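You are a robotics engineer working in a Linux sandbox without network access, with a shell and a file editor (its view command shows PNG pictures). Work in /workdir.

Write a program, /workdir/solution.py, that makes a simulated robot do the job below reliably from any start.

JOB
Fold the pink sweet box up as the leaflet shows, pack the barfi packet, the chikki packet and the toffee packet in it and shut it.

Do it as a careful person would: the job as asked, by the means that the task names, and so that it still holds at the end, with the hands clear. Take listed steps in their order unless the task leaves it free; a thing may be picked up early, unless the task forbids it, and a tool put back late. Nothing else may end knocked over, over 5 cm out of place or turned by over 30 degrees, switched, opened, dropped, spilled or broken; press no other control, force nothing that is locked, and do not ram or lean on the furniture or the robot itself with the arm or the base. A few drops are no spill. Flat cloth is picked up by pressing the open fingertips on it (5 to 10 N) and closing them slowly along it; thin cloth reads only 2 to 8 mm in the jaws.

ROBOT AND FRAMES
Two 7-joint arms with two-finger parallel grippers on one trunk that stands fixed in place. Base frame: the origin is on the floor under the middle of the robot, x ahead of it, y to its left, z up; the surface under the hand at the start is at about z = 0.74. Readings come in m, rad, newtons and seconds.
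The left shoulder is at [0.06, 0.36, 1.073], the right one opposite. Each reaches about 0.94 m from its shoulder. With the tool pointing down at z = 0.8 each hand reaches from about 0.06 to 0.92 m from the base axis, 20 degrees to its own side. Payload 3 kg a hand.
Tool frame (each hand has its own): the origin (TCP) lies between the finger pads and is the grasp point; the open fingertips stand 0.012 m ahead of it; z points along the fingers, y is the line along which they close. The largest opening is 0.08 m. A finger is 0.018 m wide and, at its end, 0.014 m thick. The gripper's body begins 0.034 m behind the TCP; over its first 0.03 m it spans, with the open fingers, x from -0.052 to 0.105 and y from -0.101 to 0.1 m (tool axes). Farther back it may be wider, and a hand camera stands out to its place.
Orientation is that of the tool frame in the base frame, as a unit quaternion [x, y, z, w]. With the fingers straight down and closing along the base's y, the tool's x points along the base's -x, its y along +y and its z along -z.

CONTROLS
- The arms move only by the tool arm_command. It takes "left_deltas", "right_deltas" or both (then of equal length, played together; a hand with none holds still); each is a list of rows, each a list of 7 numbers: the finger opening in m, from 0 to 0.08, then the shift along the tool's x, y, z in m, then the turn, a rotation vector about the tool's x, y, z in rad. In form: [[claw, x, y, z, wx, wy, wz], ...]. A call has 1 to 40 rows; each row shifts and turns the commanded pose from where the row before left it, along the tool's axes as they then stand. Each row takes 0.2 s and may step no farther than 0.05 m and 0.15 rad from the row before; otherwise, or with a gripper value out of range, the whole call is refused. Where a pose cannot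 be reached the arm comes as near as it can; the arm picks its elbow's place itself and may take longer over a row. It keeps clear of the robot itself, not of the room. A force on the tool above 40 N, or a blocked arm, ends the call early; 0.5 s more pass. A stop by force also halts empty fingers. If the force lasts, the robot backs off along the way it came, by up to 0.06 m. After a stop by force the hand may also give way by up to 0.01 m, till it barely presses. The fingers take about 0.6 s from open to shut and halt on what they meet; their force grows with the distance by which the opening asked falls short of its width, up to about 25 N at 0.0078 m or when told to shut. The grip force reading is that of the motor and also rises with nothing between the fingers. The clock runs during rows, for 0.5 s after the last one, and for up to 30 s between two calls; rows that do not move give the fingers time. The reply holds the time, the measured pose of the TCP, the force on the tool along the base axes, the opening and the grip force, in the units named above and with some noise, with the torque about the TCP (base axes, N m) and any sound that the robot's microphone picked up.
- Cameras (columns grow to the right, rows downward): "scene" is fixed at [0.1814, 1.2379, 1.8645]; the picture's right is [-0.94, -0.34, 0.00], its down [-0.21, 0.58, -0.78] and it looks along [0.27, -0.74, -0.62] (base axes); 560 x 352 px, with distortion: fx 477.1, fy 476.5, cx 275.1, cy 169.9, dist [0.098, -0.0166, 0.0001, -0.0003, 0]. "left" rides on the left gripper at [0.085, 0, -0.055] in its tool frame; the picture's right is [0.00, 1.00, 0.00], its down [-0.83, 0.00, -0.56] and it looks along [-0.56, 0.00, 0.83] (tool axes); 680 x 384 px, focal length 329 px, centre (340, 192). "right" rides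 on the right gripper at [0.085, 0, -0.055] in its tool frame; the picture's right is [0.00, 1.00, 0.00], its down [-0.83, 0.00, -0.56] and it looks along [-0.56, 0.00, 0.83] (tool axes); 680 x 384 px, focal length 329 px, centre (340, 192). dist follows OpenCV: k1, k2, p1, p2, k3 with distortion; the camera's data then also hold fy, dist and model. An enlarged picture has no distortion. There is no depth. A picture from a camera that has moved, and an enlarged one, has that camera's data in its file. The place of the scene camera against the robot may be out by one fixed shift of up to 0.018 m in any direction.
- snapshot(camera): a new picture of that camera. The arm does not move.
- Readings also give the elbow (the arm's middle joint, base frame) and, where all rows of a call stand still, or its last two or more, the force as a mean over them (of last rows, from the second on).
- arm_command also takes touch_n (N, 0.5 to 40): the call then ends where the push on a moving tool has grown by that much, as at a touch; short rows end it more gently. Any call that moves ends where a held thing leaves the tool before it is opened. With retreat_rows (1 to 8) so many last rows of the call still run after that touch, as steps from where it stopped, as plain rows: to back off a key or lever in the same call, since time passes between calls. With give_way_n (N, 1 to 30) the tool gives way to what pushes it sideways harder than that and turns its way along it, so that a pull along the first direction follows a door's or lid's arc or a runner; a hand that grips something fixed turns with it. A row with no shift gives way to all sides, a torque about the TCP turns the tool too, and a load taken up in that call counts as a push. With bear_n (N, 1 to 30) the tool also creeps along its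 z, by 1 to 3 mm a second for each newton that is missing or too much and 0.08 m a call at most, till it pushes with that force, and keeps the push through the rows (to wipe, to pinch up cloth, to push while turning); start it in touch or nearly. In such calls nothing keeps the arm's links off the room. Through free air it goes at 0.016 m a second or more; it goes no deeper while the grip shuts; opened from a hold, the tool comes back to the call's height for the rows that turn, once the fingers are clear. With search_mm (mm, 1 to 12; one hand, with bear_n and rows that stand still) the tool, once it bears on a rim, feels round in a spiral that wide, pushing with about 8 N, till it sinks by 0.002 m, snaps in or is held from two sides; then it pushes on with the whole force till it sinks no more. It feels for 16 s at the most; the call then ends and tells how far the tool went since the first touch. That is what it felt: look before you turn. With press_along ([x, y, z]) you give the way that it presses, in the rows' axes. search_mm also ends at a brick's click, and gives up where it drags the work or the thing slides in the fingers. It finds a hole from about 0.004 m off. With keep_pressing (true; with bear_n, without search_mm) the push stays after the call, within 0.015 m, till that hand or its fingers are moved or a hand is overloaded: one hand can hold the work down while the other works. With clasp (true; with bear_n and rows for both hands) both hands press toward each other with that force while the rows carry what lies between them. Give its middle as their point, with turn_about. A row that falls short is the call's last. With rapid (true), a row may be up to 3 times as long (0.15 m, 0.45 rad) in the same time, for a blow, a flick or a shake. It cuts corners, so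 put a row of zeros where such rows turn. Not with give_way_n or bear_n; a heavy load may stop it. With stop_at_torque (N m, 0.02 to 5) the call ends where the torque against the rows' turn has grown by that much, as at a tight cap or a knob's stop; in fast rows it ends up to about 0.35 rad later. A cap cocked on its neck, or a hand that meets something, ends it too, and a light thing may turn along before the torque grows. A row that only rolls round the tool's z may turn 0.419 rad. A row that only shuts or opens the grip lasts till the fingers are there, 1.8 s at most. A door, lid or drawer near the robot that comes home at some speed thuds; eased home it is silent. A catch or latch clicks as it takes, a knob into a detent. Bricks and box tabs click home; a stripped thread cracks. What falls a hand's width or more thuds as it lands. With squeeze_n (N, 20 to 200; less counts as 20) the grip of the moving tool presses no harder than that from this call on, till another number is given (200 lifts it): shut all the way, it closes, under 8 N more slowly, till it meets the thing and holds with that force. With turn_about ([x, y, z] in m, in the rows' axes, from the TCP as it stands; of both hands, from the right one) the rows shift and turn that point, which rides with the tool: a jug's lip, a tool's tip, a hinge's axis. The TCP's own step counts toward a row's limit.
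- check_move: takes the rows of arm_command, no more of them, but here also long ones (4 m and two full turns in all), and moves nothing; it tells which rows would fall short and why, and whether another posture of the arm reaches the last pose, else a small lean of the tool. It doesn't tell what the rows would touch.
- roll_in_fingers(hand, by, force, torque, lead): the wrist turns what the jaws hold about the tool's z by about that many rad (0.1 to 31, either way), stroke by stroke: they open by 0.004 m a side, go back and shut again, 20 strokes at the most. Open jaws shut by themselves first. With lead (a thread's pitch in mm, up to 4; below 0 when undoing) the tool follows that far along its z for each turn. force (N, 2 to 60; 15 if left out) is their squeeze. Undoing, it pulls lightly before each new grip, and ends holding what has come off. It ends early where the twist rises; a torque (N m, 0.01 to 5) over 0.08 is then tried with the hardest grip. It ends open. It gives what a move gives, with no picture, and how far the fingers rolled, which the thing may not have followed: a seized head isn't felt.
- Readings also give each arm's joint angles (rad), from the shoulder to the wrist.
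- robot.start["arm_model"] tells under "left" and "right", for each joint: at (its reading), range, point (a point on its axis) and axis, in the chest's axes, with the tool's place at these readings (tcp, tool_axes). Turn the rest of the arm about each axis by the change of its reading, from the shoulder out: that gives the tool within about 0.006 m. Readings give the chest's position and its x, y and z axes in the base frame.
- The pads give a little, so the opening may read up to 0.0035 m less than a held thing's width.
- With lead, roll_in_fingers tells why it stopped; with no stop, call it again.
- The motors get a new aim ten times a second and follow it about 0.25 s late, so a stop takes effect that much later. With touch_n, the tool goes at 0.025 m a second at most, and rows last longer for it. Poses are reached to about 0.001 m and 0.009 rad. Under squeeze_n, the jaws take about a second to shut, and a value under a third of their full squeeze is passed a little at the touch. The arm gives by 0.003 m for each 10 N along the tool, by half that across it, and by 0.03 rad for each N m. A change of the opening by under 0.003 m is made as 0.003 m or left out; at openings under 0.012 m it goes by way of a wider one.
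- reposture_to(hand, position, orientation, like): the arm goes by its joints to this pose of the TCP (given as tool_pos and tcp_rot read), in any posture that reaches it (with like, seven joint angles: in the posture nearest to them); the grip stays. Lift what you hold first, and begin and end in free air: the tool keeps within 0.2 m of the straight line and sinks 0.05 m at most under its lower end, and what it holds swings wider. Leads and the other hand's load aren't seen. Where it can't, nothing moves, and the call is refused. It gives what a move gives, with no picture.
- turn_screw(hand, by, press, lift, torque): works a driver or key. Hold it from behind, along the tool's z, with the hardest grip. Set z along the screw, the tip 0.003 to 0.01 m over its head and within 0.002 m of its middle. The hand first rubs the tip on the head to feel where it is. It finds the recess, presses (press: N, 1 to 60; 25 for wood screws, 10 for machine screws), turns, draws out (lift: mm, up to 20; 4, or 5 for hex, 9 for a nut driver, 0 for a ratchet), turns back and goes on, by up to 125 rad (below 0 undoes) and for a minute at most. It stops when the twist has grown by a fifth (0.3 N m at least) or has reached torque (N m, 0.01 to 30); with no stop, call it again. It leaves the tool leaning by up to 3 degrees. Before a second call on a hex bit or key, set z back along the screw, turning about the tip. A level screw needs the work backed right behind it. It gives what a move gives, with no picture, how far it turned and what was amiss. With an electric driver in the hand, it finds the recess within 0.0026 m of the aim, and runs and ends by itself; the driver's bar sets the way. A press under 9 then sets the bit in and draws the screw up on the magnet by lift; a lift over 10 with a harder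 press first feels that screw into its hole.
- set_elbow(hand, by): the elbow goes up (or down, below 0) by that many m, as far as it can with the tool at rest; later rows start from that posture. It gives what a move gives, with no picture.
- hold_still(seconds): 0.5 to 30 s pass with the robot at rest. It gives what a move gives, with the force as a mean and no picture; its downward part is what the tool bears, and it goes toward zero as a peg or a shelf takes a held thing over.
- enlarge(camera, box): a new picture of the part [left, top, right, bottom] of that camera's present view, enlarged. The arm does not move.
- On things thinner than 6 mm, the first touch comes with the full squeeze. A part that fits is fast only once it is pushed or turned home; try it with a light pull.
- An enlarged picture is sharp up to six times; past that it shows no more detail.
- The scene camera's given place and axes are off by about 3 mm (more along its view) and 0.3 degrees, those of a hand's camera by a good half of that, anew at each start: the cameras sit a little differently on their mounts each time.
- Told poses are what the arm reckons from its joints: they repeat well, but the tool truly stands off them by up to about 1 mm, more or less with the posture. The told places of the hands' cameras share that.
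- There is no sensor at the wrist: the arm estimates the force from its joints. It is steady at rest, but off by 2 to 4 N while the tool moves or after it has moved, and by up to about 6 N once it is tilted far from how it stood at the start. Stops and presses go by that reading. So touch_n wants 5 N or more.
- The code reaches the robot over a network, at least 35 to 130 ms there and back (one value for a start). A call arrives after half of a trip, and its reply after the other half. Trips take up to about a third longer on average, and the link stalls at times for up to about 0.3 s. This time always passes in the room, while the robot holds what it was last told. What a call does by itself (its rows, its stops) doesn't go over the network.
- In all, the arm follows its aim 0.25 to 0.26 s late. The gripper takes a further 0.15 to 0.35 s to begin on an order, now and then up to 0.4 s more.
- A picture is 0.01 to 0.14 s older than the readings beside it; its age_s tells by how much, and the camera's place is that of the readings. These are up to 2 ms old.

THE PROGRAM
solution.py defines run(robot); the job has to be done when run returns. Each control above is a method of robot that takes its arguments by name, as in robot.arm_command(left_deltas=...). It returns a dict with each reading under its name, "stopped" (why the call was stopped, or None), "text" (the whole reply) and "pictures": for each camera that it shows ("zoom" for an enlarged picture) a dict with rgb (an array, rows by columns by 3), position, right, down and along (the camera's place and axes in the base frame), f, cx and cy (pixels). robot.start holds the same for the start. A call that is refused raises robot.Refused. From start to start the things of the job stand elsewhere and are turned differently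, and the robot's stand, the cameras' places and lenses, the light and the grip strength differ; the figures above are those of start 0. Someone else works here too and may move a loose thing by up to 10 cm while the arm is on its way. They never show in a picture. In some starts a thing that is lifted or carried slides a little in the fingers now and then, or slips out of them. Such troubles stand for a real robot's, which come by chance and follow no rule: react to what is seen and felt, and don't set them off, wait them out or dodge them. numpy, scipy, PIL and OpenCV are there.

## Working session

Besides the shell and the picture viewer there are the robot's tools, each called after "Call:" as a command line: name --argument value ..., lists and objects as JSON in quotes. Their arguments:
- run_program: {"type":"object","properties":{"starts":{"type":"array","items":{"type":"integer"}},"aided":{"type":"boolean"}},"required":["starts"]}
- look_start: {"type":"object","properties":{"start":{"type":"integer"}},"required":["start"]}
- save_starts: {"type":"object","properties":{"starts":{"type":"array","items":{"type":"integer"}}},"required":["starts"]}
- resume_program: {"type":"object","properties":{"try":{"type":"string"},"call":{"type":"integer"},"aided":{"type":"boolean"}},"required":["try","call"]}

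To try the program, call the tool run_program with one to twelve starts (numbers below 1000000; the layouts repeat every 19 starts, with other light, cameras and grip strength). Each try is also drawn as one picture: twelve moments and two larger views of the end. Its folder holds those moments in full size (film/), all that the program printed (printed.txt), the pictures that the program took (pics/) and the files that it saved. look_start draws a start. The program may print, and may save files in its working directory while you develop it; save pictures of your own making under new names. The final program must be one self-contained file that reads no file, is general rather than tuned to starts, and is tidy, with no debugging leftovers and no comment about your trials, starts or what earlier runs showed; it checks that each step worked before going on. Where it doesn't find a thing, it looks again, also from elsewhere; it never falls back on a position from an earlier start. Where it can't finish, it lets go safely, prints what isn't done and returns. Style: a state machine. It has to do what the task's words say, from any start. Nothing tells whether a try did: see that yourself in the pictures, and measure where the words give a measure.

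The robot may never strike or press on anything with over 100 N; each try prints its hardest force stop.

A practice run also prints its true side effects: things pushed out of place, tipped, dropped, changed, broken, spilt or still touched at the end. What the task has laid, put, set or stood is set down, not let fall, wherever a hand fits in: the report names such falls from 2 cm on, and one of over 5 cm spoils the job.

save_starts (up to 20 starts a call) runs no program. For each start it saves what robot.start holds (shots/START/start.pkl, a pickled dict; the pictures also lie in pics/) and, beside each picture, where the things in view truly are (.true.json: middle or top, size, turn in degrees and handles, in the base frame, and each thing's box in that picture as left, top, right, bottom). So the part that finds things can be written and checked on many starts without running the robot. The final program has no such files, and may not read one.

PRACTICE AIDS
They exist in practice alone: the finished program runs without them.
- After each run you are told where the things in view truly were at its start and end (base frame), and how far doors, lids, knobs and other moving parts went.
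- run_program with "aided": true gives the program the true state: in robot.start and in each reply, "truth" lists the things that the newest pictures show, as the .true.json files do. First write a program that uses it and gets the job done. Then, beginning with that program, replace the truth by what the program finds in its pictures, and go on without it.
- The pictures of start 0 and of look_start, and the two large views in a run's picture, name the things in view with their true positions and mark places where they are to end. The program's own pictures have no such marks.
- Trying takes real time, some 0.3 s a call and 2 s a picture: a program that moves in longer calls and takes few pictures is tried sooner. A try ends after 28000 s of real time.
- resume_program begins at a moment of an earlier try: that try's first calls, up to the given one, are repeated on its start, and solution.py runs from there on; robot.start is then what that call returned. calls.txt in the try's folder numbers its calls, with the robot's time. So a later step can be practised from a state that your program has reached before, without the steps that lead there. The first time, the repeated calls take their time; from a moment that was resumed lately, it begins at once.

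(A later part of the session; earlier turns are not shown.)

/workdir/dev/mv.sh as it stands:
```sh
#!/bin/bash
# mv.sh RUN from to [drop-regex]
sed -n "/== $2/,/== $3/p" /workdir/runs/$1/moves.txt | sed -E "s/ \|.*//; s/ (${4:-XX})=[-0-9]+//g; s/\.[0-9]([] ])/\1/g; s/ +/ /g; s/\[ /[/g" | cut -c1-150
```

Call:
run_program --starts '[1,2,3,4,5,6,9,13]' --aided true

```text
start 1: the program ran to its end; ended at 934 s after 554 calls; force stops 2, the hardest at 40 N; side effects: none; picture: runs/041_start1/film.png
truly, at the start (base frame, m): pink sweet box middle [0.513, 0.113, 0.741], turned -117.0 degrees; barfi packet middle [0.475, -0.241, 0.758], turned -129.0 degrees; pink sweet box inside top [0.517, 0.112, 0.743], turned -117.0 degrees; chikki packet middle [0.541, -0.295, 0.758], turned -129.0 degrees; toffee packet middle [0.607, -0.348, 0.758], turned -129.0 degrees; sweets board middle [0.541, -0.295, 0.745], turned -129.0 degrees; pink sweet box back wall middle [0.593, 0.073, 0.741], turned to -0.0 degrees (shut 90.0, open 0.0); pink sweet box left back ear middle [0.643, 0.175, 0.741], turned to 0.0 degrees (shut 90.0, open 0.0); pink sweet box left outer wall middle [0.572, 0.228, 0.741], turned to -0.0 degrees (shut 90.0, open 0.0); pink sweet box left wall top middle [0.589, 0.263, 0.741], turned to 0.0 degrees (shut 90.0, open 0.0); pink sweet box lid middle [0.671, 0.033, 0.741], turned to -0.0 degrees (shut 90.0, open 0.0); pink sweet box left lid wing middle [0.72, 0.13, 0.741], turned to 0.0 degrees (shut 90.0, open 0.0); pink sweet box front wall middle [0.434, 0.154, 0.741], turned to 0.0 degrees (shut 90.0, open 0.0); pink sweet box left front ear middle [0.486, 0.255, 0.741], turned to -0.0 degrees (shut 90.0, open 0.0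); pink sweet box right back ear middle [0.54, -0.028, 0.741], turned to 0.0 degrees (shut 90.0, open 0.0); pink sweet box left inner wall middle [0.606, 0.297, 0.741], turned to 0.0 degrees (shut 90.0, open 0.0)
truly, at the end (base frame, m): pink sweet box middle [0.524, 0.159, 0.741], turned -86.0 degrees; pink sweet box right wall top middle [0.53, 0.069, 0.812], turned to 91.0 degrees (shut 90.0, open 0.0); pink sweet box left wall top middle [0.518, 0.249, 0.813], turned to 86.2 degrees (shut 90.0, open 0.0); pink sweet box right lid wing middle [0.525, 0.077, 0.815], turned to 90.4 degrees (shut 90.0, open 0.0); pink sweet box left lid wing middle [0.513, 0.24, 0.815], turned to 90.1 degrees (shut 90.0, open 0.0); pink sweet box right outer wall middle [0.531, 0.065, 0.777], turned to 89.6 degrees (shut 90.0, open 0.0); pink sweet box left outer wall middle [0.518, 0.252, 0.777], turned to 89.6 degrees (shut 90.0, open 0.0); pink sweet box lid middle [0.532, 0.159, 0.839], turned to 59.4 degrees (shut 90.0, open 0.0); pink sweet box tuck flap middle [0.48, 0.155, 0.833], turned to 107.4 degrees (shut 90.0, open 0.0); pink sweet box back wall middle [0.578, 0.162, 0.777], turned to 90.8 degrees (shut 90.0, open 0.0); pink sweet box front wall middle [0.47, 0.155, 0.777], turned to 89.4 degrees (shut 90.0, open 0.0); sweets board middle [0.542, -0.295, 0.745], turned -129.0 degrees; sweet box leaflet middle [0.895, 0.166, 0.873], turned -78.0 degrees
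truly, parts that move: pink sweet box back wall turns from 90 (shut) to 0 (open) degrees: -0 at the start, -0 to 141.5 on the way, 90.8 at the end; pink sweet box left back ear turns from 90 (shut) to 0 (open) degrees: 0 at the start, -11 to 146.5 on the way, 89.5 at the end; pink sweet box left outer wall turns from 90 (shut) to 0 (open) degrees: -0 at the start, -0 to 90.3 on the way, 89.6 at the end; pink sweet box left wall top turns from 90 (shut) to 0 (open) degrees: 0 at the start, 0 to 87.4 on the way, 86.2 at the end; pink sweet box lid turns from 90 (shut) to 0 (open) degrees: -0 at the start, -107 to 62.5 on the way, 59.4 at the end; pink sweet box left lid wing turns from 90 (shut) to 0 (open) degrees: 0 at the start, -1.5 to 153.1 on the way, 90.1 at the end; pink sweet box front wall turns from 90 (shut) to 0 (open) degrees: 0 at the start, 0 to 141.1 on the way, 89.4 at the end; pink sweet box left front ear turns from 90 (shut) to 0 (open) degrees: -0 at the start, -9.5 to 146.8 on the way, 89.5 at the end
lift the front wall: a move was stopped: stopped in row 4 (right hand): the force on the tool passed its limit at 40 N (the readings are from after the stop); the commanded pose is now the measured one
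pack the chikki packet: a move was stopped: stopped in row 7 (right hand): the force on the tool passed its limit at 40 N (the readings are from after the stop); the commanded pose is now the measured one
shut the lid: a move was stopped: stopped in row 13 (left hand): the held thing left the tool; the commanded pose is now the measured one
The box is packed and shut.

start 2: the program ran to its end; ended at 578 s after 336 calls; force stops 1, the hardest at 45 N; side effects: none; picture: runs/041_start2/film.png
truly, at the start (base frame, m): pink sweet box middle [0.531, 0.116, 0.741], turned -90.0 degrees; barfi packet middle [0.737, -0.143, 0.758], turned 172.0 degrees; pink sweet box inside top [0.535, 0.116, 0.743], turned -90.0 degrees; chikki packet middle [0.726, -0.227, 0.758], turned 172.0 degrees; toffee packet middle [0.714, -0.311, 0.758], turned 172.0 degrees; pink sweet box back wall middle [0.621, 0.116, 0.741], turned to -0.0 degrees (shut 90.0, open 0.0); pink sweet box left outer wall middle [0.531, 0.245, 0.741], turned to -0.0 degrees (shut 90.0, open 0.0); pink sweet box front wall middle [0.442, 0.116, 0.741], turned to -0.0 degrees (shut 90.0, open 0.0); pink sweet box left back ear middle [0.619, 0.23, 0.741], turned to 0.0 degrees (shut 90.0, open 0.0); pink sweet box left front ear middle [0.443, 0.229, 0.741], turned to -0.0 degrees (shut 90.0, open 0.0); pink sweet box left wall top middle [0.531, 0.284, 0.741], turned to 0.0 degrees (shut 90.0, open 0.0); pink sweet box right inner wall middle [0.532, -0.09, 0.741], turned to 0.0 degrees (shut 90.0, open 0.0); pink sweet box right outer wall middle [0.532, -0.013, 0.741], turned to -0.0 degrees (shut 90.0, open 0.0); pink sweet box right back ear middle [0.62, 0.002, 0.741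], turned to 0.0 degrees (shut 90.0, open 0.0); pink sweet box lid middle [0.709, 0.116, 0.741], turned to -0.0 degrees (shut 90.0, open 0.0); pink sweet box left inner wall middle [0.531, 0.322, 0.741], turned to 0.0 degrees (shut 90.0, open 0.0)
truly, at the end (base frame, m): pink sweet box middle [0.585, 0.18, 0.741], turned -90.0 degrees; barfi packet middle [0.737, -0.143, 0.758], turned 172.0 degrees; pink sweet box inside top [0.589, 0.18, 0.743], turned -90.0 degrees; chikki packet middle [0.726, -0.227, 0.758], turned 172.0 degrees; toffee packet middle [0.714, -0.311, 0.758], turned 172.0 degrees; pink sweet box left lid wing middle [0.654, 0.289, 0.863], turned to 1.4 degrees (shut 90.0, open 0.0); pink sweet box right lid wing middle [0.657, 0.072, 0.863], turned to -1.3 degrees (shut 90.0, open 0.0); pink sweet box left wall top middle [0.584, 0.27, 0.814], turned to 71.5 degrees (shut 90.0, open 0.0); pink sweet box tuck flap middle [0.667, 0.181, 0.947], turned to 0.7 degrees (shut 90.0, open 0.0); pink sweet box left outer wall middle [0.584, 0.274, 0.777], turned to 89.9 degrees (shut 90.0, open 0.0); pink sweet box right back ear middle [0.621, 0.088, 0.779], turned to 83.5 degrees (shut 90.0, open 0.0); pink sweet box left back ear middle [0.619, 0.27, 0.779], turned to 89.6 degrees (shut 90.0, open 0.0); pink sweet box left inner wall middle [0.584, 0.267, 0.78], turned to 107.7 degrees (shut 90.0, open 0.0); pink sweet box right front ear middle [0.555, 0.089, 0.776], turned to 87.3 degrees (shut 90.0, open 0.0); pink sweet box left front ear middle [0.554, 0.27, 0.776], turned to 89.5 degrees (shut 90.0, open 0.0); pink sweet box right inner wall middle [0.586, -0.026, 0.742], turned to 0.1 degrees (shut 90.0, open 0.0)
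truly, parts that move: pink sweet box back wall turns from 90 (shut) to 0 (open) degrees: -0 at the start, -0 to 141.5 on the way, 81.9 at the end; pink sweet box left outer wall turns from 90 (shut) to 0 (open) degrees: -0 at the start, -0 to 90.4 on the way, 89.9 at the end; pink sweet box front wall turns from 90 (shut) to 0 (open) degrees: -0 at the start, -0 to 141.1 on the way, 89 at the end; pink sweet box left back ear turns from 90 (shut) to 0 (open) degrees: 0 at the start, -11.1 to 147.2 on the way, 89.6 at the end; pink sweet box left front ear turns from 90 (shut) to 0 (open) degrees: -0 at the start, -9.5 to 148.5 on the way, 89.5 at the end; pink sweet box left wall top turns from 90 (shut) to 0 (open) degrees: 0 at the start, 0 to 77.1 on the way, 71.5 at the end; pink sweet box right inner wall turns from 90 (shut) to 0 (open) degrees: 0 at the start, -0.1 to 0.3 on the way, 0.1 at the end; pink sweet box right outer wall turns from 90 (shut) to 0 (open) degrees: -0 at the start, -0 to 1.7 on the way, 0.1 at the end
roll the left wall: a move was stopped: stopped in row 1 (left hand): the held thing left the tool; the commanded pose is now the measured one
roll the left wall: a move was stopped: stopped in row 1 (left hand): the force on the tool passed its limit at 45 N (the readings are from after the stop); the commanded pose is now the measured one
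Not done: roll the left wall and what follows.

start 3: the program ran to its end; ended at 575 s after 330 calls; force stops 0; side effects: none; picture: runs/041_start3/film.png
truly, at the start (base frame, m): pink sweet box middle [0.527, 0.127, 0.741], turned -86.0 degrees; barfi packet middle [0.584, -0.203, 0.758], turned -175.0 degrees; pink sweet box inside top [0.531, 0.127, 0.743], turned -86.0 degrees; chikki packet middle [0.592, -0.288, 0.758], turned -175.0 degrees; toffee packet middle [0.599, -0.372, 0.758], turned -175.0 degrees; pink sweet box back wall middle [0.617, 0.133, 0.741], turned to -0.0 degrees (shut 90.0, open 0.0); pink sweet box lid middle [0.704, 0.139, 0.741], turned to -0.0 degrees (shut 90.0, open 0.0); pink sweet box left back ear middle [0.608, 0.247, 0.741], turned to 0.0 degrees (shut 90.0, open 0.0); pink sweet box left lid wing middle [0.697, 0.247, 0.741], turned to 0.0 degrees (shut 90.0, open 0.0); sweets board middle [0.592, -0.288, 0.745], turned -175.0 degrees; pink sweet box tuck flap middle [0.788, 0.144, 0.741], turned to -0.0 degrees (shut 90.0, open 0.0); pink sweet box right lid wing middle [0.711, 0.031, 0.741], turned to 0.0 degrees (shut 90.0, open 0.0); pink sweet box right back ear middle [0.622, 0.019, 0.741], turned to 0.0 degrees (shut 90.0, open 0.0); pink sweet box left outer wall middle [0.519, 0.256, 0.741], turned to -0.0 degrees (shut 90.0, open 0.0); pink sweet box left wall top middle [0.516, 0.295, 0.741], turned to 0.0 degrees (shut 90.0, open 0.0); sweet box leaflet middle [0.941, 0.141, 0.873], turned -85.0 degrees
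truly, at the end (base frame, m): pink sweet box middle [0.581, 0.178, 0.741], turned -89.0 degrees; barfi packet middle [0.584, -0.203, 0.758], turned -175.0 degrees; pink sweet box inside top [0.585, 0.178, 0.743], turned -89.0 degrees; chikki packet middle [0.592, -0.288, 0.758], turned -175.0 degrees; toffee packet middle [0.599, -0.372, 0.758], turned -175.0 degrees; pink sweet box right lid wing middle [0.661, 0.071, 0.862], turned to -1.3 degrees (shut 90.0, open 0.0); pink sweet box left lid wing middle [0.656, 0.288, 0.862], turned to 1.3 degrees (shut 90.0, open 0.0); pink sweet box left inner wall middle [0.58, 0.292, 0.818], turned to 72.4 degrees (shut 90.0, open 0.0); pink sweet box left wall top middle [0.579, 0.321, 0.797], turned to 29.5 degrees (shut 90.0, open 0.0); pink sweet box tuck flap middle [0.674, 0.18, 0.946], turned to 0.7 degrees (shut 90.0, open 0.0); pink sweet box right back ear middle [0.62, 0.086, 0.78], turned to 83.4 degrees (shut 90.0, open 0.0); pink sweet box left outer wall middle [0.579, 0.296, 0.768], turned to 46.9 degrees (shut 90.0, open 0.0); pink sweet box left back ear middle [0.617, 0.271, 0.78], turned to 83.7 degrees (shut 90.0, open 0.0); pink sweet box right front ear middle [0.548, 0.087, 0.778], turned to 88.4 degrees (shut 90.0, open 0.0); pink sweet box left front ear middle [0.545, 0.269, 0.778], turned to 87.7 degrees (shut 90.0, open 0.0); pink sweet box right inner wall middle [0.585, -0.028, 0.742], turned to 0.1 degrees (shut 90.0, open 0.0)
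truly, parts that move: pink sweet box back wall turns from 90 (shut) to 0 (open) degrees: -0 at the start, -0 to 141.7 on the way, 78.9 at the end; pink sweet box lid turns from 90 (shut) to 0 (open) degrees: -0 at the start, -0.3 to 9.1 on the way, 0.4 at the end; pink sweet box left back ear turns from 90 (shut) to 0 (open) degrees: 0 at the start, -11.5 to 145.4 on the way, 83.7 at the end; pink sweet box left lid wing turns from 90 (shut) to 0 (open) degrees: 0 at the start, -1.1 to 7.7 on the way, 1.3 at the end; pink sweet box tuck flap turns from 90 (shut) to 0 (open) degrees: -0 at the start, -0 to 2.1 on the way, 0.7 at the end; pink sweet box right lid wing turns from 90 (shut) to 0 (open) degrees: 0 at the start, -1.5 to 0 on the way, -1.3 at the end; pink sweet box right back ear turns from 90 (shut) to 0 (open) degrees: 0 at the start, -11.5 to 145.8 on the way, 83.4 at the end; pink sweet box left outer wall turns from 90 (shut) to 0 (open) degrees: -0 at the start, -0 to 90.4 on the way, 46.9 at the end
roll the left wall: a move was stopped: stopped in row 2 (left hand): the held thing left the tool; the commanded pose is now the measured one
roll the left wall: a move was stopped: stopped in row 2 (left hand): the held thing left the tool; the commanded pose is now the measured one
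Not done: roll the left wall and what follows.

start 4: the program ran to its end; ended at 1044 s after 628 calls; force stops 3, the hardest at 43 N; side effects: none; picture: runs/041_start4/film.png
truly, at the start (base frame, m): pink sweet box middle [0.425, 0.073, 0.741], turned -80.0 degrees; barfi packet middle [0.611, -0.385, 0.758], turned 11.0 degrees; pink sweet box inside top [0.429, 0.074, 0.743], turned -80.0 degrees; chikki packet middle [0.595, -0.302, 0.758], turned 11.0 degrees; toffee packet middle [0.579, -0.218, 0.758], turned 11.0 degrees; pink sweet box back wall middle [0.513, 0.089, 0.741], turned to -0.0 degrees (shut 90.0, open 0.0); pink sweet box right back ear middle [0.532, -0.024, 0.741], turned to 0.0 degrees (shut 90.0, open 0.0); pink sweet box lid middle [0.6, 0.104, 0.741], turned to -0.0 degrees (shut 90.0, open 0.0); pink sweet box right outer wall middle [0.448, -0.054, 0.741], turned to -0.0 degrees (shut 90.0, open 0.0); pink sweet box left back ear middle [0.492, 0.201, 0.741], turned to 0.0 degrees (shut 90.0, open 0.0); pink sweet box front wall middle [0.337, 0.057, 0.741], turned to 0.0 degrees (shut 90.0, open 0.0); pink sweet box left outer wall middle [0.402, 0.2, 0.741], turned to -0.0 degrees (shut 90.0, open 0.0); pink sweet box right lid wing middle [0.618, -0.003, 0.741], turned to 0.0 degrees (shut 90.0, open 0.0); pink sweet box right wall top middle [0.454, -0.092, 0.741], turned to 0.0 degrees (shut 90.0, open 0.0); pink sweet box right front ear middle [0.358, -0.054, 0.741], turned to -0.0 degrees (shut 90.0, open 0.0); pink sweet box left lid wing middle [0.58, 0.211, 0.741], turned to 0.0 degrees (shut 90.0, open 0.0)
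truly, at the end (base frame, m): pink sweet box middle [0.486, 0.152, 0.741], turned -61.0 degrees; barfi packet middle [0.503, 0.158, 0.751], turned -69.0 degrees; pink sweet box inside top [0.489, 0.154, 0.743], turned -61.0 degrees; chikki packet middle [0.502, 0.161, 0.767], turned -67.0 degrees; toffee packet middle [0.502, 0.161, 0.783], turned -67.0 degrees; pink sweet box left lid wing middle [0.47, 0.237, 0.864], turned to 90.6 degrees (shut 90.0, open 0.0); pink sweet box tuck flap middle [0.512, 0.167, 0.94], turned to 42.6 degrees (shut 90.0, open 0.0); pink sweet box right lid wing middle [0.55, 0.09, 0.864], turned to 81.9 degrees (shut 90.0, open 0.0); pink sweet box right wall top middle [0.551, 0.032, 0.801], turned to 48.2 degrees (shut 90.0, open 0.0); pink sweet box right inner wall middle [0.535, 0.063, 0.811], turned to 68.6 degrees (shut 90.0, open 0.0); pink sweet box lid middle [0.532, 0.178, 0.865], turned to 0.3 degrees (shut 90.0, open 0.0); pink sweet box left wall top middle [0.442, 0.231, 0.813], turned to 84.4 degrees (shut 90.0, open 0.0); pink sweet box right front ear middle [0.502, 0.058, 0.776], turned to 87.4 degrees (shut 90.0, open 0.0); pink sweet box right outer wall middle [0.541, 0.051, 0.769], turned to 51.5 degrees (shut 90.0, open 0.0); pink sweet box left outer wall middle [0.441, 0.234, 0.777], turned to 89.6 degrees (shut 90.0, open 0.0); pink sweet box left inner wall middle [0.444, 0.228, 0.778], turned to 95.0 degrees (shut 90.0, open 0.0)
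truly, parts that move: pink sweet box back wall turns from 90 (shut) to 0 (open) degrees: -0 at the start, -0 to 141.3 on the way, 90.3 at the end; pink sweet box right back ear turns from 90 (shut) to 0 (open) degrees: 0 at the start, -10.7 to 144.6 on the way, 86.8 at the end; pink sweet box lid turns from 90 (shut) to 0 (open) degrees: -0 at the start, -105.6 to 14.6 on the way, 0.3 at the end; pink sweet box right outer wall turns from 90 (shut) to 0 (open) degrees: -0 at the start, -0 to 90.4 on the way, 51.5 at the end; pink sweet box left back ear turns from 90 (shut) to 0 (open) degrees: 0 at the start, -10.7 to 145.7 on the way, 89.5 at the end; pink sweet box front wall turns from 90 (shut) to 0 (open) degrees: 0 at the start, 0 to 140.6 on the way, 88.9 at the end; pink sweet box left outer wall turns from 90 (shut) to 0 (open) degrees: -0 at the start, -0 to 90.3 on the way, 89.6 at the end; pink sweet box right lid wing turns from 90 (shut) to 0 (open) degrees: 0 at the start, -1.5 to 155.7 on the way, 81.9 at the end
pack the chikki packet: a move was stopped: stopped in row 1 (right hand): the held thing left the tool; the commanded pose is now the measured one
shut the lid: a move was stopped: stopped in row 25 (left hand): the force on the tool passed its limit at 43 N (the readings are from after the stop); the commanded pose is now the measured one
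shut the lid: a move was stopped: stopped in row 21 (left hand): the force on the tool passed its limit at 40 N (the readings are from after the stop); the commanded pose is now the measured one
shut the lid: a move was stopped: stopped in row 14 (left hand): the force on the tool passed its limit at 41 N (the readings are from after the stop); the commanded pose is now the measured one
Not done: shut the lid and what follows.

start 5: the program ran to its end; ended at 213 s after 110 calls; force stops 0; side effects: none; picture: runs/041_start5/film.png
truly, at the start (base frame, m): pink sweet box middle [0.436, 0.131, 0.741], turned -97.0 degrees; barfi packet middle [0.441, -0.342, 0.758], turned -39.0 degrees; pink sweet box inside top [0.44, 0.131, 0.743], turned -97.0 degrees; chikki packet middle [0.494, -0.276, 0.758], turned -39.0 degrees; toffee packet middle [0.547, -0.209, 0.758], turned -39.0 degrees; pink sweet box tuck flap middle [0.696, 0.097, 0.741], turned to -0.0 degrees (shut 90.0, open 0.0); pink sweet box lid middle [0.612, 0.108, 0.741], turned to -0.0 degrees (shut 90.0, open 0.0); sweets board middle [0.494, -0.276, 0.745], turned -39.0 degrees; sweet box leaflet middle [0.887, 0.059, 0.873], turned -104.0 degrees; pink sweet box left lid wing middle [0.626, 0.216, 0.741], turned to 0.0 degrees (shut 90.0, open 0.0); pink sweet box right lid wing middle [0.598, 0.001, 0.741], turned to 0.0 degrees (shut 90.0, open 0.0); pink sweet box back wall middle [0.525, 0.12, 0.741], turned to -0.0 degrees (shut 90.0, open 0.0); pink sweet box left back ear middle [0.538, 0.233, 0.741], turned to 0.0 degrees (shut 90.0, open 0.0); pink sweet box right back ear middle [0.509, 0.007, 0.741], turned to 0.0 degrees (shut 90.0, open 0.0); pink sweet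 box right inner wall middle [0.41, -0.073, 0.741], turned to 0.0 degrees (shut 90.0, open 0.0); pink sweet box left outer wall middle [0.453, 0.259, 0.741], turned to -0.0 degrees (shut 90.0, open 0.0)
truly, at the end (base frame, m): pink sweet box middle [0.432, 0.129, 0.742], turned -98.0 degrees; barfi packet middle [0.441, -0.342, 0.758], turned -39.0 degrees; pink sweet box inside top [0.436, 0.128, 0.743], turned -98.0 degrees; chikki packet middle [0.494, -0.276, 0.758], turned -39.0 degrees; pink sweet box left inner wall middle [0.462, 0.333, 0.742], turned to -0.0 degrees (shut 90.0, open 0.0); pink sweet box left wall top middle [0.456, 0.295, 0.742], turned to -0.0 degrees (shut 90.0, open 0.0); pink sweet box right inner wall middle [0.403, -0.075, 0.742], turned to -0.0 degrees (shut 90.0, open 0.0); pink sweet box right wall top middle [0.408, -0.037, 0.742], turned to -0.0 degrees (shut 90.0, open 0.0); pink sweet box left outer wall middle [0.451, 0.257, 0.742], turned to 0.0 degrees (shut 90.0, open 0.0); pink sweet box right outer wall middle [0.414, 0.001, 0.742], turned to 0.0 degrees (shut 90.0, open 0.0); pink sweet box right back ear middle [0.503, 0.003, 0.742], turned to 0.1 degrees (shut 90.0, open 0.0); pink sweet box left front ear middle [0.362, 0.254, 0.747], turned to -0.0 degrees (shut 90.0, open 0.0); pink sweet box left back ear middle [0.536, 0.229, 0.742], turned to 0.0 degrees (shut 90.0, open 0.0); pink sweet box right front ear middle [0.329, 0.029, 0.747], turned to -0.0 degrees (shut 90.0, open 0.0); pink sweet box right lid wing middle [0.592, -0.004, 0.742], turned to 0.1 degrees (shut 90.0, open 0.0); pink sweet box back wall middle [0.521, 0.116, 0.742], turned to -0.0 degrees (shut 90.0, open 0.0)
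truly, parts that move: pink sweet box tuck flap turns from 90 (shut) to 0 (open) degrees: -0 at the start, -0 to -0 on the way, 0 at the end; pink sweet box lid turns from 90 (shut) to 0 (open) degrees: -0 at the start, -0 to -0 on the way, 0 at the end; pink sweet box left lid wing turns from 90 (shut) to 0 (open) degrees: 0 at the start, 0 to 0 on the way, 0 at the end; pink sweet box right lid wing turns from 90 (shut) to 0 (open) degrees: 0 at the start, 0 to 0.1 on the way, 0.1 at the end; pink sweet box back wall turns from 90 (shut) to 0 (open) degrees: -0 at the start, -0 to -0 on the way, -0 at the end; pink sweet box left back ear turns from 90 (shut) to 0 (open) degrees: 0 at the start, 0 to 0 on the way, 0 at the end; pink sweet box right back ear turns from 90 (shut) to 0 (open) degrees: 0 at the start, 0 to 0.1 on the way, 0.1 at the end; pink sweet box right inner wall turns from 90 (shut) to 0 (open) degrees: 0 at the start, 0 to 0 on the way, -0 at the end
Not done: fold the front wall and what follows.

start 6: the program ran to its end; ended at 965 s after 560 calls; force stops 0; side effects: none; picture: runs/041_start6/film.png
truly, at the start (base frame, m): pink sweet box middle [0.612, 0.23, 0.741], turned -43.0 degrees; barfi packet middle [0.692, -0.379, 0.758], turned 15.0 degrees; pink sweet box inside top [0.615, 0.233, 0.743], turned -43.0 degrees; chikki packet middle [0.67, -0.297, 0.758], turned 15.0 degrees; toffee packet middle [0.648, -0.215, 0.758], turned 15.0 degrees; pink sweet box left front ear middle [0.469, 0.244, 0.741], turned to -0.0 degrees (shut 90.0, open 0.0); pink sweet box front wall middle [0.551, 0.165, 0.741], turned to 0.0 degrees (shut 90.0, open 0.0); pink sweet box left outer wall middle [0.519, 0.318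, 0.741], turned to -0.0 degrees (shut 90.0, open 0.0); pink sweet box left wall top middle [0.491, 0.345, 0.741], turned to 0.0 degrees (shut 90.0, open 0.0); sweets board middle [0.67, -0.297, 0.745], turned 15.0 degrees; pink sweet box left inner wall middle [0.463, 0.371, 0.741], turned to 0.0 degrees (shut 90.0, open 0.0); pink sweet box left back ear middle [0.59, 0.372, 0.741], turned to 0.0 degrees (shut 90.0, open 0.0); pink sweet box back wall middle [0.674, 0.295, 0.741], turned to -0.0 degrees (shut 90.0, open 0.0); pink sweet box right front ear middle [0.635, 0.087, 0.741], turned to -0.0 degrees (shut 90.0, open 0.0); pink sweet box right outer wall middle [0.706, 0.141, 0.741], turned to -0.0 degrees (shut 90.0, open 0.0); pink sweet box right back ear middle [0.756, 0.215, 0.741], turned to 0.0 degrees (shut 90.0, open 0.0)
truly, at the end (base frame, m): pink sweet box middle [0.53, 0.161, 0.741], turned -85.0 degrees; barfi packet middle [0.541, 0.158, 0.751], turned -87.0 degrees; chikki packet middle [0.539, 0.164, 0.767], turned -85.0 degrees; toffee packet middle [0.54, 0.164, 0.783], turned -85.0 degrees; pink sweet box left lid wing middle [0.532, 0.243, 0.85], turned to 90.7 degrees (shut 90.0, open 0.0); pink sweet box right lid wing middle [0.546, 0.08, 0.85], turned to 90.6 degrees (shut 90.0, open 0.0); pink sweet box left wall top middle [0.522, 0.251, 0.813], turned to 79.9 degrees (shut 90.0, open 0.0); pink sweet box right wall top middle [0.538, 0.071, 0.812], turned to 93.2 degrees (shut 90.0, open 0.0); pink sweet box tuck flap middle [0.511, 0.159, 0.904], turned to 76.9 degrees (shut 90.0, open 0.0); pink sweet box lid middle [0.563, 0.164, 0.861], turned to 21.9 degrees (shut 90.0, open 0.0); pink sweet box left outer wall middle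 [0.522, 0.254, 0.777], turned to 89.7 degrees (shut 90.0, open 0.0); pink sweet box left inner wall middle [0.522, 0.247, 0.779], turned to 99.5 degrees (shut 90.0, open 0.0); pink sweet box left front ear middle [0.492, 0.248, 0.776], turned to 89.5 degrees (shut 90.0, open 0.0); pink sweet box right outer wall middle [0.538, 0.068, 0.777], turned to 89.6 degrees (shut 90.0, open 0.0); pink sweet box right inner wall middle [0.537, 0.075, 0.777], turned to 86.2 degrees (shut 90.0, open 0.0); pink sweet box back wall middle [0.583, 0.165, 0.777], turned to 90.7 degrees (shut 90.0, open 0.0)
truly, parts that move: pink sweet box left front ear turns from 90 (shut) to 0 (open) degrees: -0 at the start, -9 to 149.4 on the way, 89.5 at the end; pink sweet box front wall turns from 90 (shut) to 0 (open) degrees: 0 at the start, 0 to 140.9 on the way, 89.4 at the end; pink sweet box left outer wall turns from 90 (shut) to 0 (open) degrees: -0 at the start, -0 to 90.4 on the way, 89.7 at the end; pink sweet box left wall top turns from 90 (shut) to 0 (open) degrees: 0 at the start, 0 to 80.3 on the way, 79.9 at the end; pink sweet box left inner wall turns from 90 (shut) to 0 (open) degrees: 0 at the start, 0 to 122.6 on the way, 99.5 at the end; pink sweet box left back ear turns from 90 (shut) to 0 (open) degrees: 0 at the start, -12.5 to 145.1 on the way, 89.5 at the end; pink sweet box back wall turns from 90 (shut) to 0 (open) degrees: -0 at the start, -0 to 142.2 on the way, 90.7 at the end; pink sweet box right front ear turns from 90 (shut) to 0 (open) degrees: -0 at the start, -9 to 148.6 on the way, 89.5 at the end
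roll the left wall: a move was stopped: stopped in row 2 (left hand): the held thing left the tool; the commanded pose is now the measured one
shut the lid: the front wall is not between the fingers
shut the lid: a move was stopped: stopped in row 15 (left hand): the held thing left the tool; the commanded pose is now the measured one
The box is packed and shut.

start 9: the program ran to its end; ended at 611 s after 338 calls; force stops 0; side effects: none; picture: runs/041_start9/film.png
truly, at the start (base frame, m): pink sweet box middle [0.506, 0.162, 0.741], turned -46.0 degrees; barfi packet middle [0.426, -0.218, 0.758], turned -147.0 degrees; pink sweet box inside top [0.509, 0.165, 0.743], turned -46.0 degrees; chikki packet middle [0.472, -0.29, 0.758], turned -147.0 degrees; toffee packet middle [0.518, -0.361, 0.758], turned -147.0 degrees; sweets board middle [0.472, -0.29, 0.745], turned -147.0 degrees; sweet box leaflet middle [0.84, 0.029, 0.873], turned -99.0 degrees; pink sweet box right back ear middle [0.649, 0.141, 0.741], turned to 0.0 degrees (shut 90.0, open 0.0); pink sweet box right outer wall middle [0.596, 0.069, 0.741], turned to -0.0 degrees (shut 90.0, open 0.0); pink sweet box right lid wing middle [0.709, 0.207, 0.741], turned to 0.0 degrees (shut 90.0, open 0.0); pink sweet box right wall top middle [0.623, 0.041, 0.741], turned to 0.0 degrees (shut 90.0, open 0.0); pink sweet box right inner wall middle [0.649, 0.013, 0.741], turned to 0.0 degrees (shut 90.0, open 0.0); pink sweet box back wall middle [0.571, 0.224, 0.741], turned to -0.0 degrees (shut 90.0, open 0.0); pink sweet box lid middle [0.635, 0.285, 0.741], turned to -0.0 degrees (shut 90.0, open 0.0); pink sweet box right front ear middle [0.522, 0.019, 0.741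], turned to -0.0 degrees (shut 90.0, open 0.0); pink sweet box front wall middle [0.442, 0.1, 0.741], turned to 0.0 degrees (shut 90.0, open 0.0)
truly, at the end (base frame, m): pink sweet box middle [0.584, 0.179, 0.741], turned -89.0 degrees; barfi packet middle [0.426, -0.218, 0.758], turned -147.0 degrees; pink sweet box inside top [0.588, 0.179, 0.743], turned -89.0 degrees; chikki packet middle [0.472, -0.29, 0.758], turned -147.0 degrees; toffee packet middle [0.518, -0.361, 0.758], turned -147.0 degrees; pink sweet box right lid wing middle [0.658, 0.072, 0.863], turned to -1.3 degrees (shut 90.0, open 0.0); pink sweet box left lid wing middle [0.654, 0.288, 0.863], turned to 1.4 degrees (shut 90.0, open 0.0); pink sweet box left inner wall middle [0.582, 0.286, 0.816], turned to 72.3 degrees (shut 90.0, open 0.0); pink sweet box left wall top middle [0.581, 0.318, 0.799], turned to 34.8 degrees (shut 90.0, open 0.0); pink sweet box tuck flap middle [0.668, 0.18, 0.947], turned to 0.7 degrees (shut 90.0, open 0.0); pink sweet box right back ear middle [0.621, 0.087, 0.779], turned to 84.1 degrees (shut 90.0, open 0.0); pink sweet box left outer wall middle [0.582, 0.295, 0.769], turned to 49.9 degrees (shut 90.0, open 0.0); pink sweet box left back ear middle [0.618, 0.272, 0.779], turned to 83.7 degrees (shut 90.0, open 0.0); pink sweet box right front ear middle [0.551, 0.088, 0.778], turned to 88.2 degrees (shut 90.0, open 0.0); pink sweet box left front ear middle [0.548, 0.269, 0.778], turned to 87.2 degrees (shut 90.0, open 0.0); pink sweet box lid middle [0.656, 0.18, 0.864], turned to 0.5 degrees (shut 90.0, open 0.0)
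truly, parts that move: pink sweet box right back ear turns from 90 (shut) to 0 (open) degrees: 0 at the start, -13.3 to 146.5 on the way, 84.1 at the end; pink sweet box right outer wall turns from 90 (shut) to 0 (open) degrees: -0 at the start, -0 to 1.1 on the way, 0.2 at the end; pink sweet box right lid wing turns from 90 (shut) to 0 (open) degrees: 0 at the start, -1.5 to 0 on the way, -1.3 at the end; pink sweet box right wall top turns from 90 (shut) to 0 (open) degrees: 0 at the start, -0.3 to 0 on the way, -0.2 at the end; pink sweet box right inner wall turns from 90 (shut) to 0 (open) degrees: 0 at the start, -0.2 to 0.3 on the way, 0.2 at the end; pink sweet box back wall turns from 90 (shut) to 0 (open) degrees: -0 at the start, -0 to 142.6 on the way, 81.3 at the end; pink sweet box lid turns from 90 (shut) to 0 (open) degrees: -0 at the start, -0.3 to 9 on the way, 0.5 at the end; pink sweet box right front ear turns from 90 (shut) to 0 (open) degrees: -0 at the start, -9.8 to 149.9 on the way, 88.2 at the end
roll the left wall: a move was stopped: stopped in row 1 (left hand): the held thing left the tool; the commanded pose is now the measured one
Not done: roll the left wall and what follows.

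start 13: the program ran to its end; ended at 569 s after 335 calls; force stops 0; side effects: none; picture: runs/041_start13/film.png
truly, at the start (base frame, m): pink sweet box middle [0.431, 0.059, 0.741], turned -72.0 degrees; barfi packet middle [0.515, -0.452, 0.758], turned -55.0 degrees; pink sweet box inside top [0.435, 0.06, 0.743], turned -72.0 degrees; chikki packet middle [0.585, -0.404, 0.758], turned -55.0 degrees; toffee packet middle [0.655, -0.355, 0.758], turned -55.0 degrees; sweets board middle [0.585, -0.404, 0.745], turned -55.0 degrees; pink sweet box lid middle [0.6, 0.114, 0.741], turned to -0.0 degrees (shut 90.0, open 0.0); pink sweet box back wall middle [0.516, 0.087, 0.741], turned to -0.0 degrees (shut 90.0, open 0.0); pink sweet box right inner wall middle [0.496, -0.137, 0.741], turned to 0.0 degrees (shut 90.0, open 0.0); pink sweet box right lid wing middle [0.633, 0.011, 0.741], turned to 0.0 degrees (shut 90.0, open 0.0); pink sweet box tuck flap middle [0.68, 0.141, 0.741], turned to -0.0 degrees (shut 90.0, open 0.0); pink sweet box left lid wing middle [0.565, 0.217, 0.741], turned to 0.0 degrees (shut 90.0, open 0.0); pink sweet box right back ear middle [0.551, -0.022, 0.741], turned to 0.0 degrees (shut 90.0, open 0.0); pink sweet box left back ear middle [0.479, 0.195, 0.741], turned to 0.0 degrees (shut 90.0, open 0.0); pink sweet box right wall top middle [0.484, -0.101, 0.741], turned to 0.0 degrees (shut 90.0, open 0.0); sweet box leaflet middle [0.842, -0.02, 0.873], turned -90.0 degrees
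truly, at the end (base frame, m): pink sweet box middle [0.582, 0.175, 0.741], turned -89.0 degrees; barfi packet middle [0.515, -0.452, 0.758], turned -55.0 degrees; pink sweet box inside top [0.586, 0.175, 0.743], turned -89.0 degrees; chikki packet middle [0.585, -0.404, 0.758], turned -55.0 degrees; toffee packet middle [0.655, -0.355, 0.758], turned -55.0 degrees; pink sweet box right lid wing middle [0.656, 0.068, 0.863], turned to -1.3 degrees (shut 90.0, open 0.0); pink sweet box left lid wing middle [0.653, 0.284, 0.863], turned to 1.4 degrees (shut 90.0, open 0.0); pink sweet box left wall top middle [0.58, 0.313, 0.8], turned to 35.5 degrees (shut 90.0, open 0.0); pink sweet box left inner wall middle [0.581, 0.281, 0.816], turned to 72.8 degrees (shut 90.0, open 0.0); pink sweet box tuck flap middle [0.666, 0.176, 0.947], turned to 0.7 degrees (shut 90.0, open 0.0); pink sweet box right back ear middle [0.619, 0.083, 0.779], turned to 83.3 degrees (shut 90.0, open 0.0); pink sweet box left outer wall middle [0.581, 0.291, 0.769], turned to 51.2 degrees (shut 90.0, open 0.0); pink sweet box right front ear middle [0.548, 0.083, 0.778], turned to 86.6 degrees (shut 90.0, open 0.0); pink sweet box left back ear middle [0.617, 0.268, 0.779], turned to 84.1 degrees (shut 90.0, open 0.0); pink sweet box lid middle [0.655, 0.176, 0.864], turned to 0.6 degrees (shut 90.0, open 0.0); pink sweet box left front ear middle [0.546, 0.266, 0.778], turned to 86.8 degrees (shut 90.0, open 0.0)
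truly, parts that move: pink sweet box lid turns from 90 (shut) to 0 (open) degrees: -0 at the start, -0.1 to 9.1 on the way, 0.6 at the end; pink sweet box back wall turns from 90 (shut) to 0 (open) degrees: -0 at the start, -0 to 141.3 on the way, 81.1 at the end; pink sweet box right inner wall turns from 90 (shut) to 0 (open) degrees: 0 at the start, 0 to 0.3 on the way, 0.1 at the end; pink sweet box right lid wing turns from 90 (shut) to 0 (open) degrees: 0 at the start, -1.4 to 0 on the way, -1.3 at the end; pink sweet box tuck flap turns from 90 (shut) to 0 (open) degrees: -0 at the start, -0 to 2.1 on the way, 0.7 at the end; pink sweet box left lid wing turns from 90 (shut) to 0 (open) degrees: 0 at the start, -1.5 to 6.4 on the way, 1.4 at the end; pink sweet box right back ear turns from 90 (shut) to 0 (open) degrees: 0 at the start, -10.6 to 144.1 on the way, 83.3 at the end; pink sweet box left back ear turns from 90 (shut) to 0 (open) degrees: 0 at the start, -10.6 to 145.7 on the way, 84.1 at the end
roll the left wall: a move was stopped: stopped in row 2 (left hand): the held thing left the tool; the commanded pose is now the measured one
Not done: roll the left wall and what follows.
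```

```bash
cd /workdir && for s in 1 2 3 4 6 9 13; do echo "--- $s"; sed -n '/== roll the left/,/== fold the right wing/p' runs/041_start$s/log.txt | grep -v "look#" | cut -c1-130; done; dev/mv.sh 041_start3 "roll the left" XXX 'F|L|T|r[fb]e|l[fb]e|r[oti]' | sed -n 10,45p
```

```text
--- 1
== roll the left wall #231 t=415
   >> #266 heard: click, click
== roll the right wall #279 t=487
   >> #323 heard: click, click
== fold the right wing #341 t=576
--- 2
== roll the left wall #209 t=379
   >> #229 stopped in row 1 (left hand): the held thing left the tool; the commanded pose is now the measured one
!! roll the left wall: a move was stopped: stopped in row 1 (left hand): the held thing left the tool; the commanded pose is now t
   >> #322 stopped in row 1 (left hand): the force on the tool passed its limit at 45 N (the readings are from after the stop); th
!! roll the left wall: a move was stopped: stopped in row 1 (left hand): the force on the tool passed its limit at 45 N (the readi
!! Not done: roll the left wall and what follows.
--- 3
== roll the left wall #208 t=380
   >> #226 stopped in row 2 (left hand): the held thing left the tool; the commanded pose is now the measured one
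!! roll the left wall: a move was stopped: stopped in row 2 (left hand): the held thing left the tool; the commanded pose is now t
   >> #261 stopped in row 2 (left hand): the held thing left the tool; the commanded pose is now the measured one
!! roll the left wall: a move was stopped: stopped in row 2 (left hand): the held thing left the tool; the commanded pose is now t
!! Not done: roll the left wall and what follows.
--- 4
== roll the left wall #209 t=379
   >> #240 heard: click, click
== roll the right wall #254 t=446
== fold the right wing #347 t=576
--- 6
== roll the left wall #207 t=388
   >> #228 stopped in row 2 (left hand): the held thing left the tool; the commanded pose is now the measured one
!! roll the left wall: a move was stopped: stopped in row 2 (left hand): the held thing left the tool; the commanded pose is now t
   >> #288 heard: click, click
== roll the right wall #291 t=523
   >> #338 heard: click, click
== fold the right wing #352 t=614
--- 9
== roll the left wall #204 t=397
   >> #226 stopped in row 1 (left hand): the held thing left the tool; the commanded pose is now the measured one
!! roll the left wall: a move was stopped: stopped in row 1 (left hand): the held thing left the tool; the commanded pose is now t
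!! Not done: roll the left wall and what follows.
--- 13
== roll the left wall #205 t=371
   >> #223 stopped in row 2 (left hand): the held thing left the tool; the commanded pose is now the measured one
!! roll the left wall: a move was stopped: stopped in row 2 (left hand): the held thing left the tool; the commanded pose is now t
!! Not done: roll the left wall and what follows.
#219 397 l[-0 237 88] F[1 -0. 0. ] g64 li=50 lt=17 B=81 true[0. -2] -0.2
#220 398 l[0 272. 70] F[0 -2 -0] g65 li=21 B=81 lt=3 true[0. -2] -0.1
#221 401 l[-3 296. 4] F[2 -2 -2] g65 li=21 lt=3 B=81 true[0. -2] -0.1
#222 403 l[-4 272 25. ] F[1 -2 -3] g64 li=26 lt=6 B=81 lo=2 true[0 -2] -0.1
#223 408 l[-4 131 75] F[1. -0. 0] g65 li=66 lt=17 lo=50 true[0 -2] -0.1
#224 410 l[-4 74 70] F[0 -1 1] g65 lt=12 li=66 lo=85 B=80 true[-0 -2] 0.2
#225 413 l[-3 81 40] F[-2 -6 1] g28 li=131 lo=90 lt=21 B=80 true[-0 -1] 0.1
#226 415 l[-4. 83 34] F[-0 -5 -1] g20 touch li=125 lo=90 lt=38 B=80 true[-0 -0] 0.1
#227 416 l[-3 83 34] F[-1 -4 -0] g32 li=124 lo=90 lt=31 B=80 true[-0 -1. ] 0.3
#228 417 l[-3 84 104. ] F[1 -0 -1] g32 li=72 lt=16 lo=49 true[-0 -1] 0.2
#229 420 l[-4 85. 260] F[0 -1. 0] g32 B=79 true[-0 -1] 0.2
#230 423 l[10 200 229] F[0 -0 -0] g80 B=78 true[-0 -1] 0.1
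#231 424 r[-54 -61 44] F[0 -0 1] g2 B=78 true[0. -1] 0.2
#232 425 r[-54 -61 44] F[0 -0 1] g29 B=78 true[0 -1] 0.2
#233 427 r[-54 -62 179] F[0 -0 0] g29 li=71 lt=16 B=78 true[0 -1] 0.3
#234 428 r[-49 -179 210. ] F[1 1 1] g29 li=71 lt=16 lo=49 true[0 -1] 0.3
#235 430 r[10 -200. 230] F[0 1 0] g80 li=71 lt=16 lo=49 true[0 -1] 0.3
#236 431 r[10 -199 230] F[0 1 0] g80 li=71 lt=16 lo=49 true[0 -1] 0.3
#237 431 l[10 199 229] F[-0 -1 0] g80 li=71 lt=16 lo=49 true[0 -1] 0.3
#239 433 r[9 -199. 230] F[0 0 0] g80 li=71 lt=16 lo=49 true[1 -0] 0.2
#240 435 r[-65 -62 110] F[0 -0 2] g44 B=78 li=71 true[0 -0] 0.0
#241 436 l[11 199 229] F[-0 -2 -0] g80 B=78 li=71 true[0 -0] 0.0
#243 440 r[-65 -61 45] F[0 -0 1] g44 B=78 li=71 true[0 0] -0.0
#244 441 r[-55. -61 46] F[0 -0 -0] g2 B=76 li=71 true[-1. -0] 0.5
#245 442 r[-55 -61. 46. ] F[0 -0 7] g2 B=76 li=71 true[-1. -0] 0.5
#246 443 r[-55 -60 45] F[-0. -1 11] g2 B=76 li=71 true[-1. -0] 0.5
#247 444 l[10 200. 229] F[-0 -2 -0] g80 B=76 li=71 true[-1. -0] 0.5
#249 elbow left [166 370. 1382] [165 378 1382] [-0.471, 0.084, 0.389, 2.215, 0.19, 0.873, -1.775]
#250 449 l[-0 269 169] F[-0. -0 0] g65 B=76 lt=16 true[0 0] 0.0
#251 451 l[0. 290 14] F[0 -3 0. ] g65 B=76 lt=16 true[0 0] -0.0
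#252 452 l[0 291 5] F[0 -1 5] g64 B=76 lt=16 true[0 0] -0.0
#253 453 l[0 291 6. ] F[0 -2 1] g65 B=76 lt=16 true[0 0] -0.0
#254 455 l[-0 262 6] F[0 -2 1] g65 lt=16 B=76 lo=49 li=71 true[0 0] -0.1
#255 457 l[0 293 4] F[0 -4 1] g65 B=76 lt=16 true[0 0] -0.0
#256 459 l[-3 296. 5] F[0 -1 0] g65 B=76 lt=16 true[0 0] -0.0
#257 461 l[-4 271 24] F[1 -3. 0. ] g65 lt=16 B=76 lo=49 li=71 true[0 0] -0.1
```

```bash
cd /workdir && dev/mv.sh 041_start9 "roll the left" XXX 'F|L|T|r[fb]e|l[fb]e|r[oti]|B' | sed 's/true.*//' | grep -E "^#... ... l\[[-0-9. ]+ (7|8|9)[0-9]\.? " | sed -n 1,62p | cut -c1-75
```

```text
#220 427 l[-4 130 75. ] F[-0 0 2] g65 li=59 lt=25 lo=49 
#221 429 l[-4 73 70] F[-1 0 2] g65 lt=20 li=61 lo=83 
#222 432 l[-3 82 38] F[0 -4 3] g28 li=130 lo=90 lt=27 
#223 433 l[-4 83 34] F[-0 -5 4] g18 li=127 lo=90 lt=39 
#224 435 l[-4 87 31] F[0 -7 -0] g11 li=123 lo=90 lt=53 
#225 436 l[-4 87 31] F[-0 -7 4. ] g11 li=121 lo=90 lt=55 
#226 437 l[-4 87 31. ] F[0 -3. -0] g11 touch li=120 lo=90 lt=56 
#227 438 l[-4 87 31] F[0 -3 1] g23 li=118 lo=90 lt=50 
#228 440 l[-5 87 101] F[-0. -1 -1] g23 li=71 lt=28 lo=51 
#229 442 l[-5 88 260] F[-0 -1 -0] g23 
#259 492 l[-4 74 69] F[-0 -0 -0] g65 lt=28 li=71 lo=84 
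#260 495 l[-3 83 37] F[-1 -2 1. ] g27 li=116 lo=90 lt=42 
#261 496 l[-4 84 35. ] F[-1. -5 3] g20 li=121 lo=90 lt=44 
#262 498 l[-4 87 32] F[-1 -6 3] g12 li=123 lo=90 lt=51 
#263 499 l[-4 87 32] F[-2 -7 7] g12 li=123 lo=90 lt=52 
#264 499 l[-4 87 32] F[-4 -6 11] g11 li=123 lo=90 lt=52 
#265 500 l[-3 87 31] F[-5 -6 15] g12 li=123 lo=90 lt=51 
#266 502 l[-3 88 31] F[-3 -4 13] g9 li=124 lo=90 lt=53 
#267 504 l[-3 87 31] F[-5 -5 14] g12 li=123 lo=90 lt=52 
#268 505 l[-3 87 31] F[-6 -4 18] g11 li=122 lo=90 lt=53 
#269 506 l[-3 87 31. ] F[-8 -4 23] g11 li=122 lo=90 lt=54 
#270 508 l[-3 89. 30] F[-9 -2 26] g9 li=123 lo=90 lt=57 
#271 510 l[-2 88 30] F[-8 -2 23] g11 li=119 lo=90 lt=58 
#272 510 l[-2 88 30] F[-7 -2 25] g11 li=119 lo=90 lt=59 
#273 511 l[-2 88 30] F[-9 -2 29] g10 li=117 lo=90 lt=62 
#274 512 l[-2 89. 30] F[-8 -2 32. ] g9 li=117 lo=90 lt=63 
#275 515 l[-2 88 30] F[-8 -1 29] g11 li=112 lo=90 lt=66 
#276 516 l[-3 90 30] F[1 -1 2] g24 lo=90 li=109 lt=62 
#278 519 l[-4. 90 108] F[-0 -2 -0] g24 li=72 lt=36 lo=52 
#279 520 l[-3 88 110] F[-0 -1 0] g0 li=72 lt=36 lo=52 
#280 522 l[-2 88 80. ] F[0 -1 0] g0 li=79 lt=37 lo=50 
#281 523 l[-2 87 78] F[-1 -2 9. ] g0 li=80 lt=37 lo=50 
#282 524 l[-2 86 77] F[-2 -3 12] g0 li=81 lt=36 lo=50 
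#283 525 l[-3. 86 77] F[-5 -4 16] g0 li=83 lt=34 lo=51 
#284 525 l[-3 86 76] F[-6 -4 20] g0 li=84 lt=33 lo=51 
#301 562 l[-4 73 70] F[-0 0 1] g65 lt=36 li=72 lo=84 
#302 565 l[-4 82 38] F[-1 -1 1. ] g28 li=108 lo=89 lt=50 
#303 566 l[-4 84 32] F[-1. -2 1] g19 li=116 lo=90 lt=53 
#304 567 l[-4 87 32] F[-2 -6 2] g11 li=122 lo=90 lt=56 
#305 568 l[-3 87 31] F[-2. -4 2] g11 li=121 lo=90 lt=58 
#306 569 l[-3 87 30] F[-3 -6. 6] g11 li=120 lo=90 lt=58 
#307 570 l[-3 87 30] F[-3 -4 10] g11 li=120 lo=90 lt=58 
#308 571 l[-3 87 30] F[-5 -4 15. ] g10 li=120 lo=90 lt=59 
#309 572 l[-3 87 30] F[-6 -5 14] g9 li=120 lo=90 lt=60 
#310 574 l[-3 87. 30] F[-5 -4 13] g11 li=117 lo=90 lt=61 
#311 575 l[-3 87 30] F[-8 -3. 20. ] g11 li=115 lo=90 lt=63 
#312 576 l[-3 87 30] F[-9 -3. 23] g10 li=114 lo=90 lt=64 
#313 577 l[-3 87 30] F[-10 -3. 23] g9 li=115 lo=90 lt=65 
#314 579 l[-3 87 30] F[-8 -3 22] g11 li=112 lo=90 lt=67 
#315 580 l[-3 87 29] F[-10 -3 27] g11 li=110 lo=90 lt=69 
#316 581 l[-3. 87 29] F[-12 -2 32] g11 li=109 lo=90 lt=69 
#317 582 l[-2 87 30. ] F[-10 -4 34] g9 li=110 lo=90 lt=70 
#318 585 l[-2 87 29] F[-7 -3 31] g11 li=109 lo=90 lt=70 
#319 586 l[-3 89 30] F[0 -3 0] g24 lo=90 li=108 lt=65 
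#321 589 l[-4 90. 108] F[-1 -1 1] g24 li=72 lt=38 lo=52 
#322 590 l[-2 87 110] F[-1 -1 0] g0 li=72 lt=38 lo=52 
#323 592 l[-2 87 79] F[-0 -2 1] g0 li=76 lt=40 lo=50 
#324 593 l[-3 86 78. ] F[-3 -3 8] g0 li=77 lt=40 lo=50 
#325 594 l[-3 86 77] F[-4 -3. 10] g0 li=77 lt=40 lo=50 
#326 594 l[-2 86 77] F[-5. -4. 13] g0 li=79 lt=38 lo=51 
#327 595 l[-2 86 76] F[-7 -5 16] g0 li=81 lt=36 lo=51 
#328 596 l[-2 85 76. ] F[-9 -5 22] g0 li=82 lt=35 lo=51 
```

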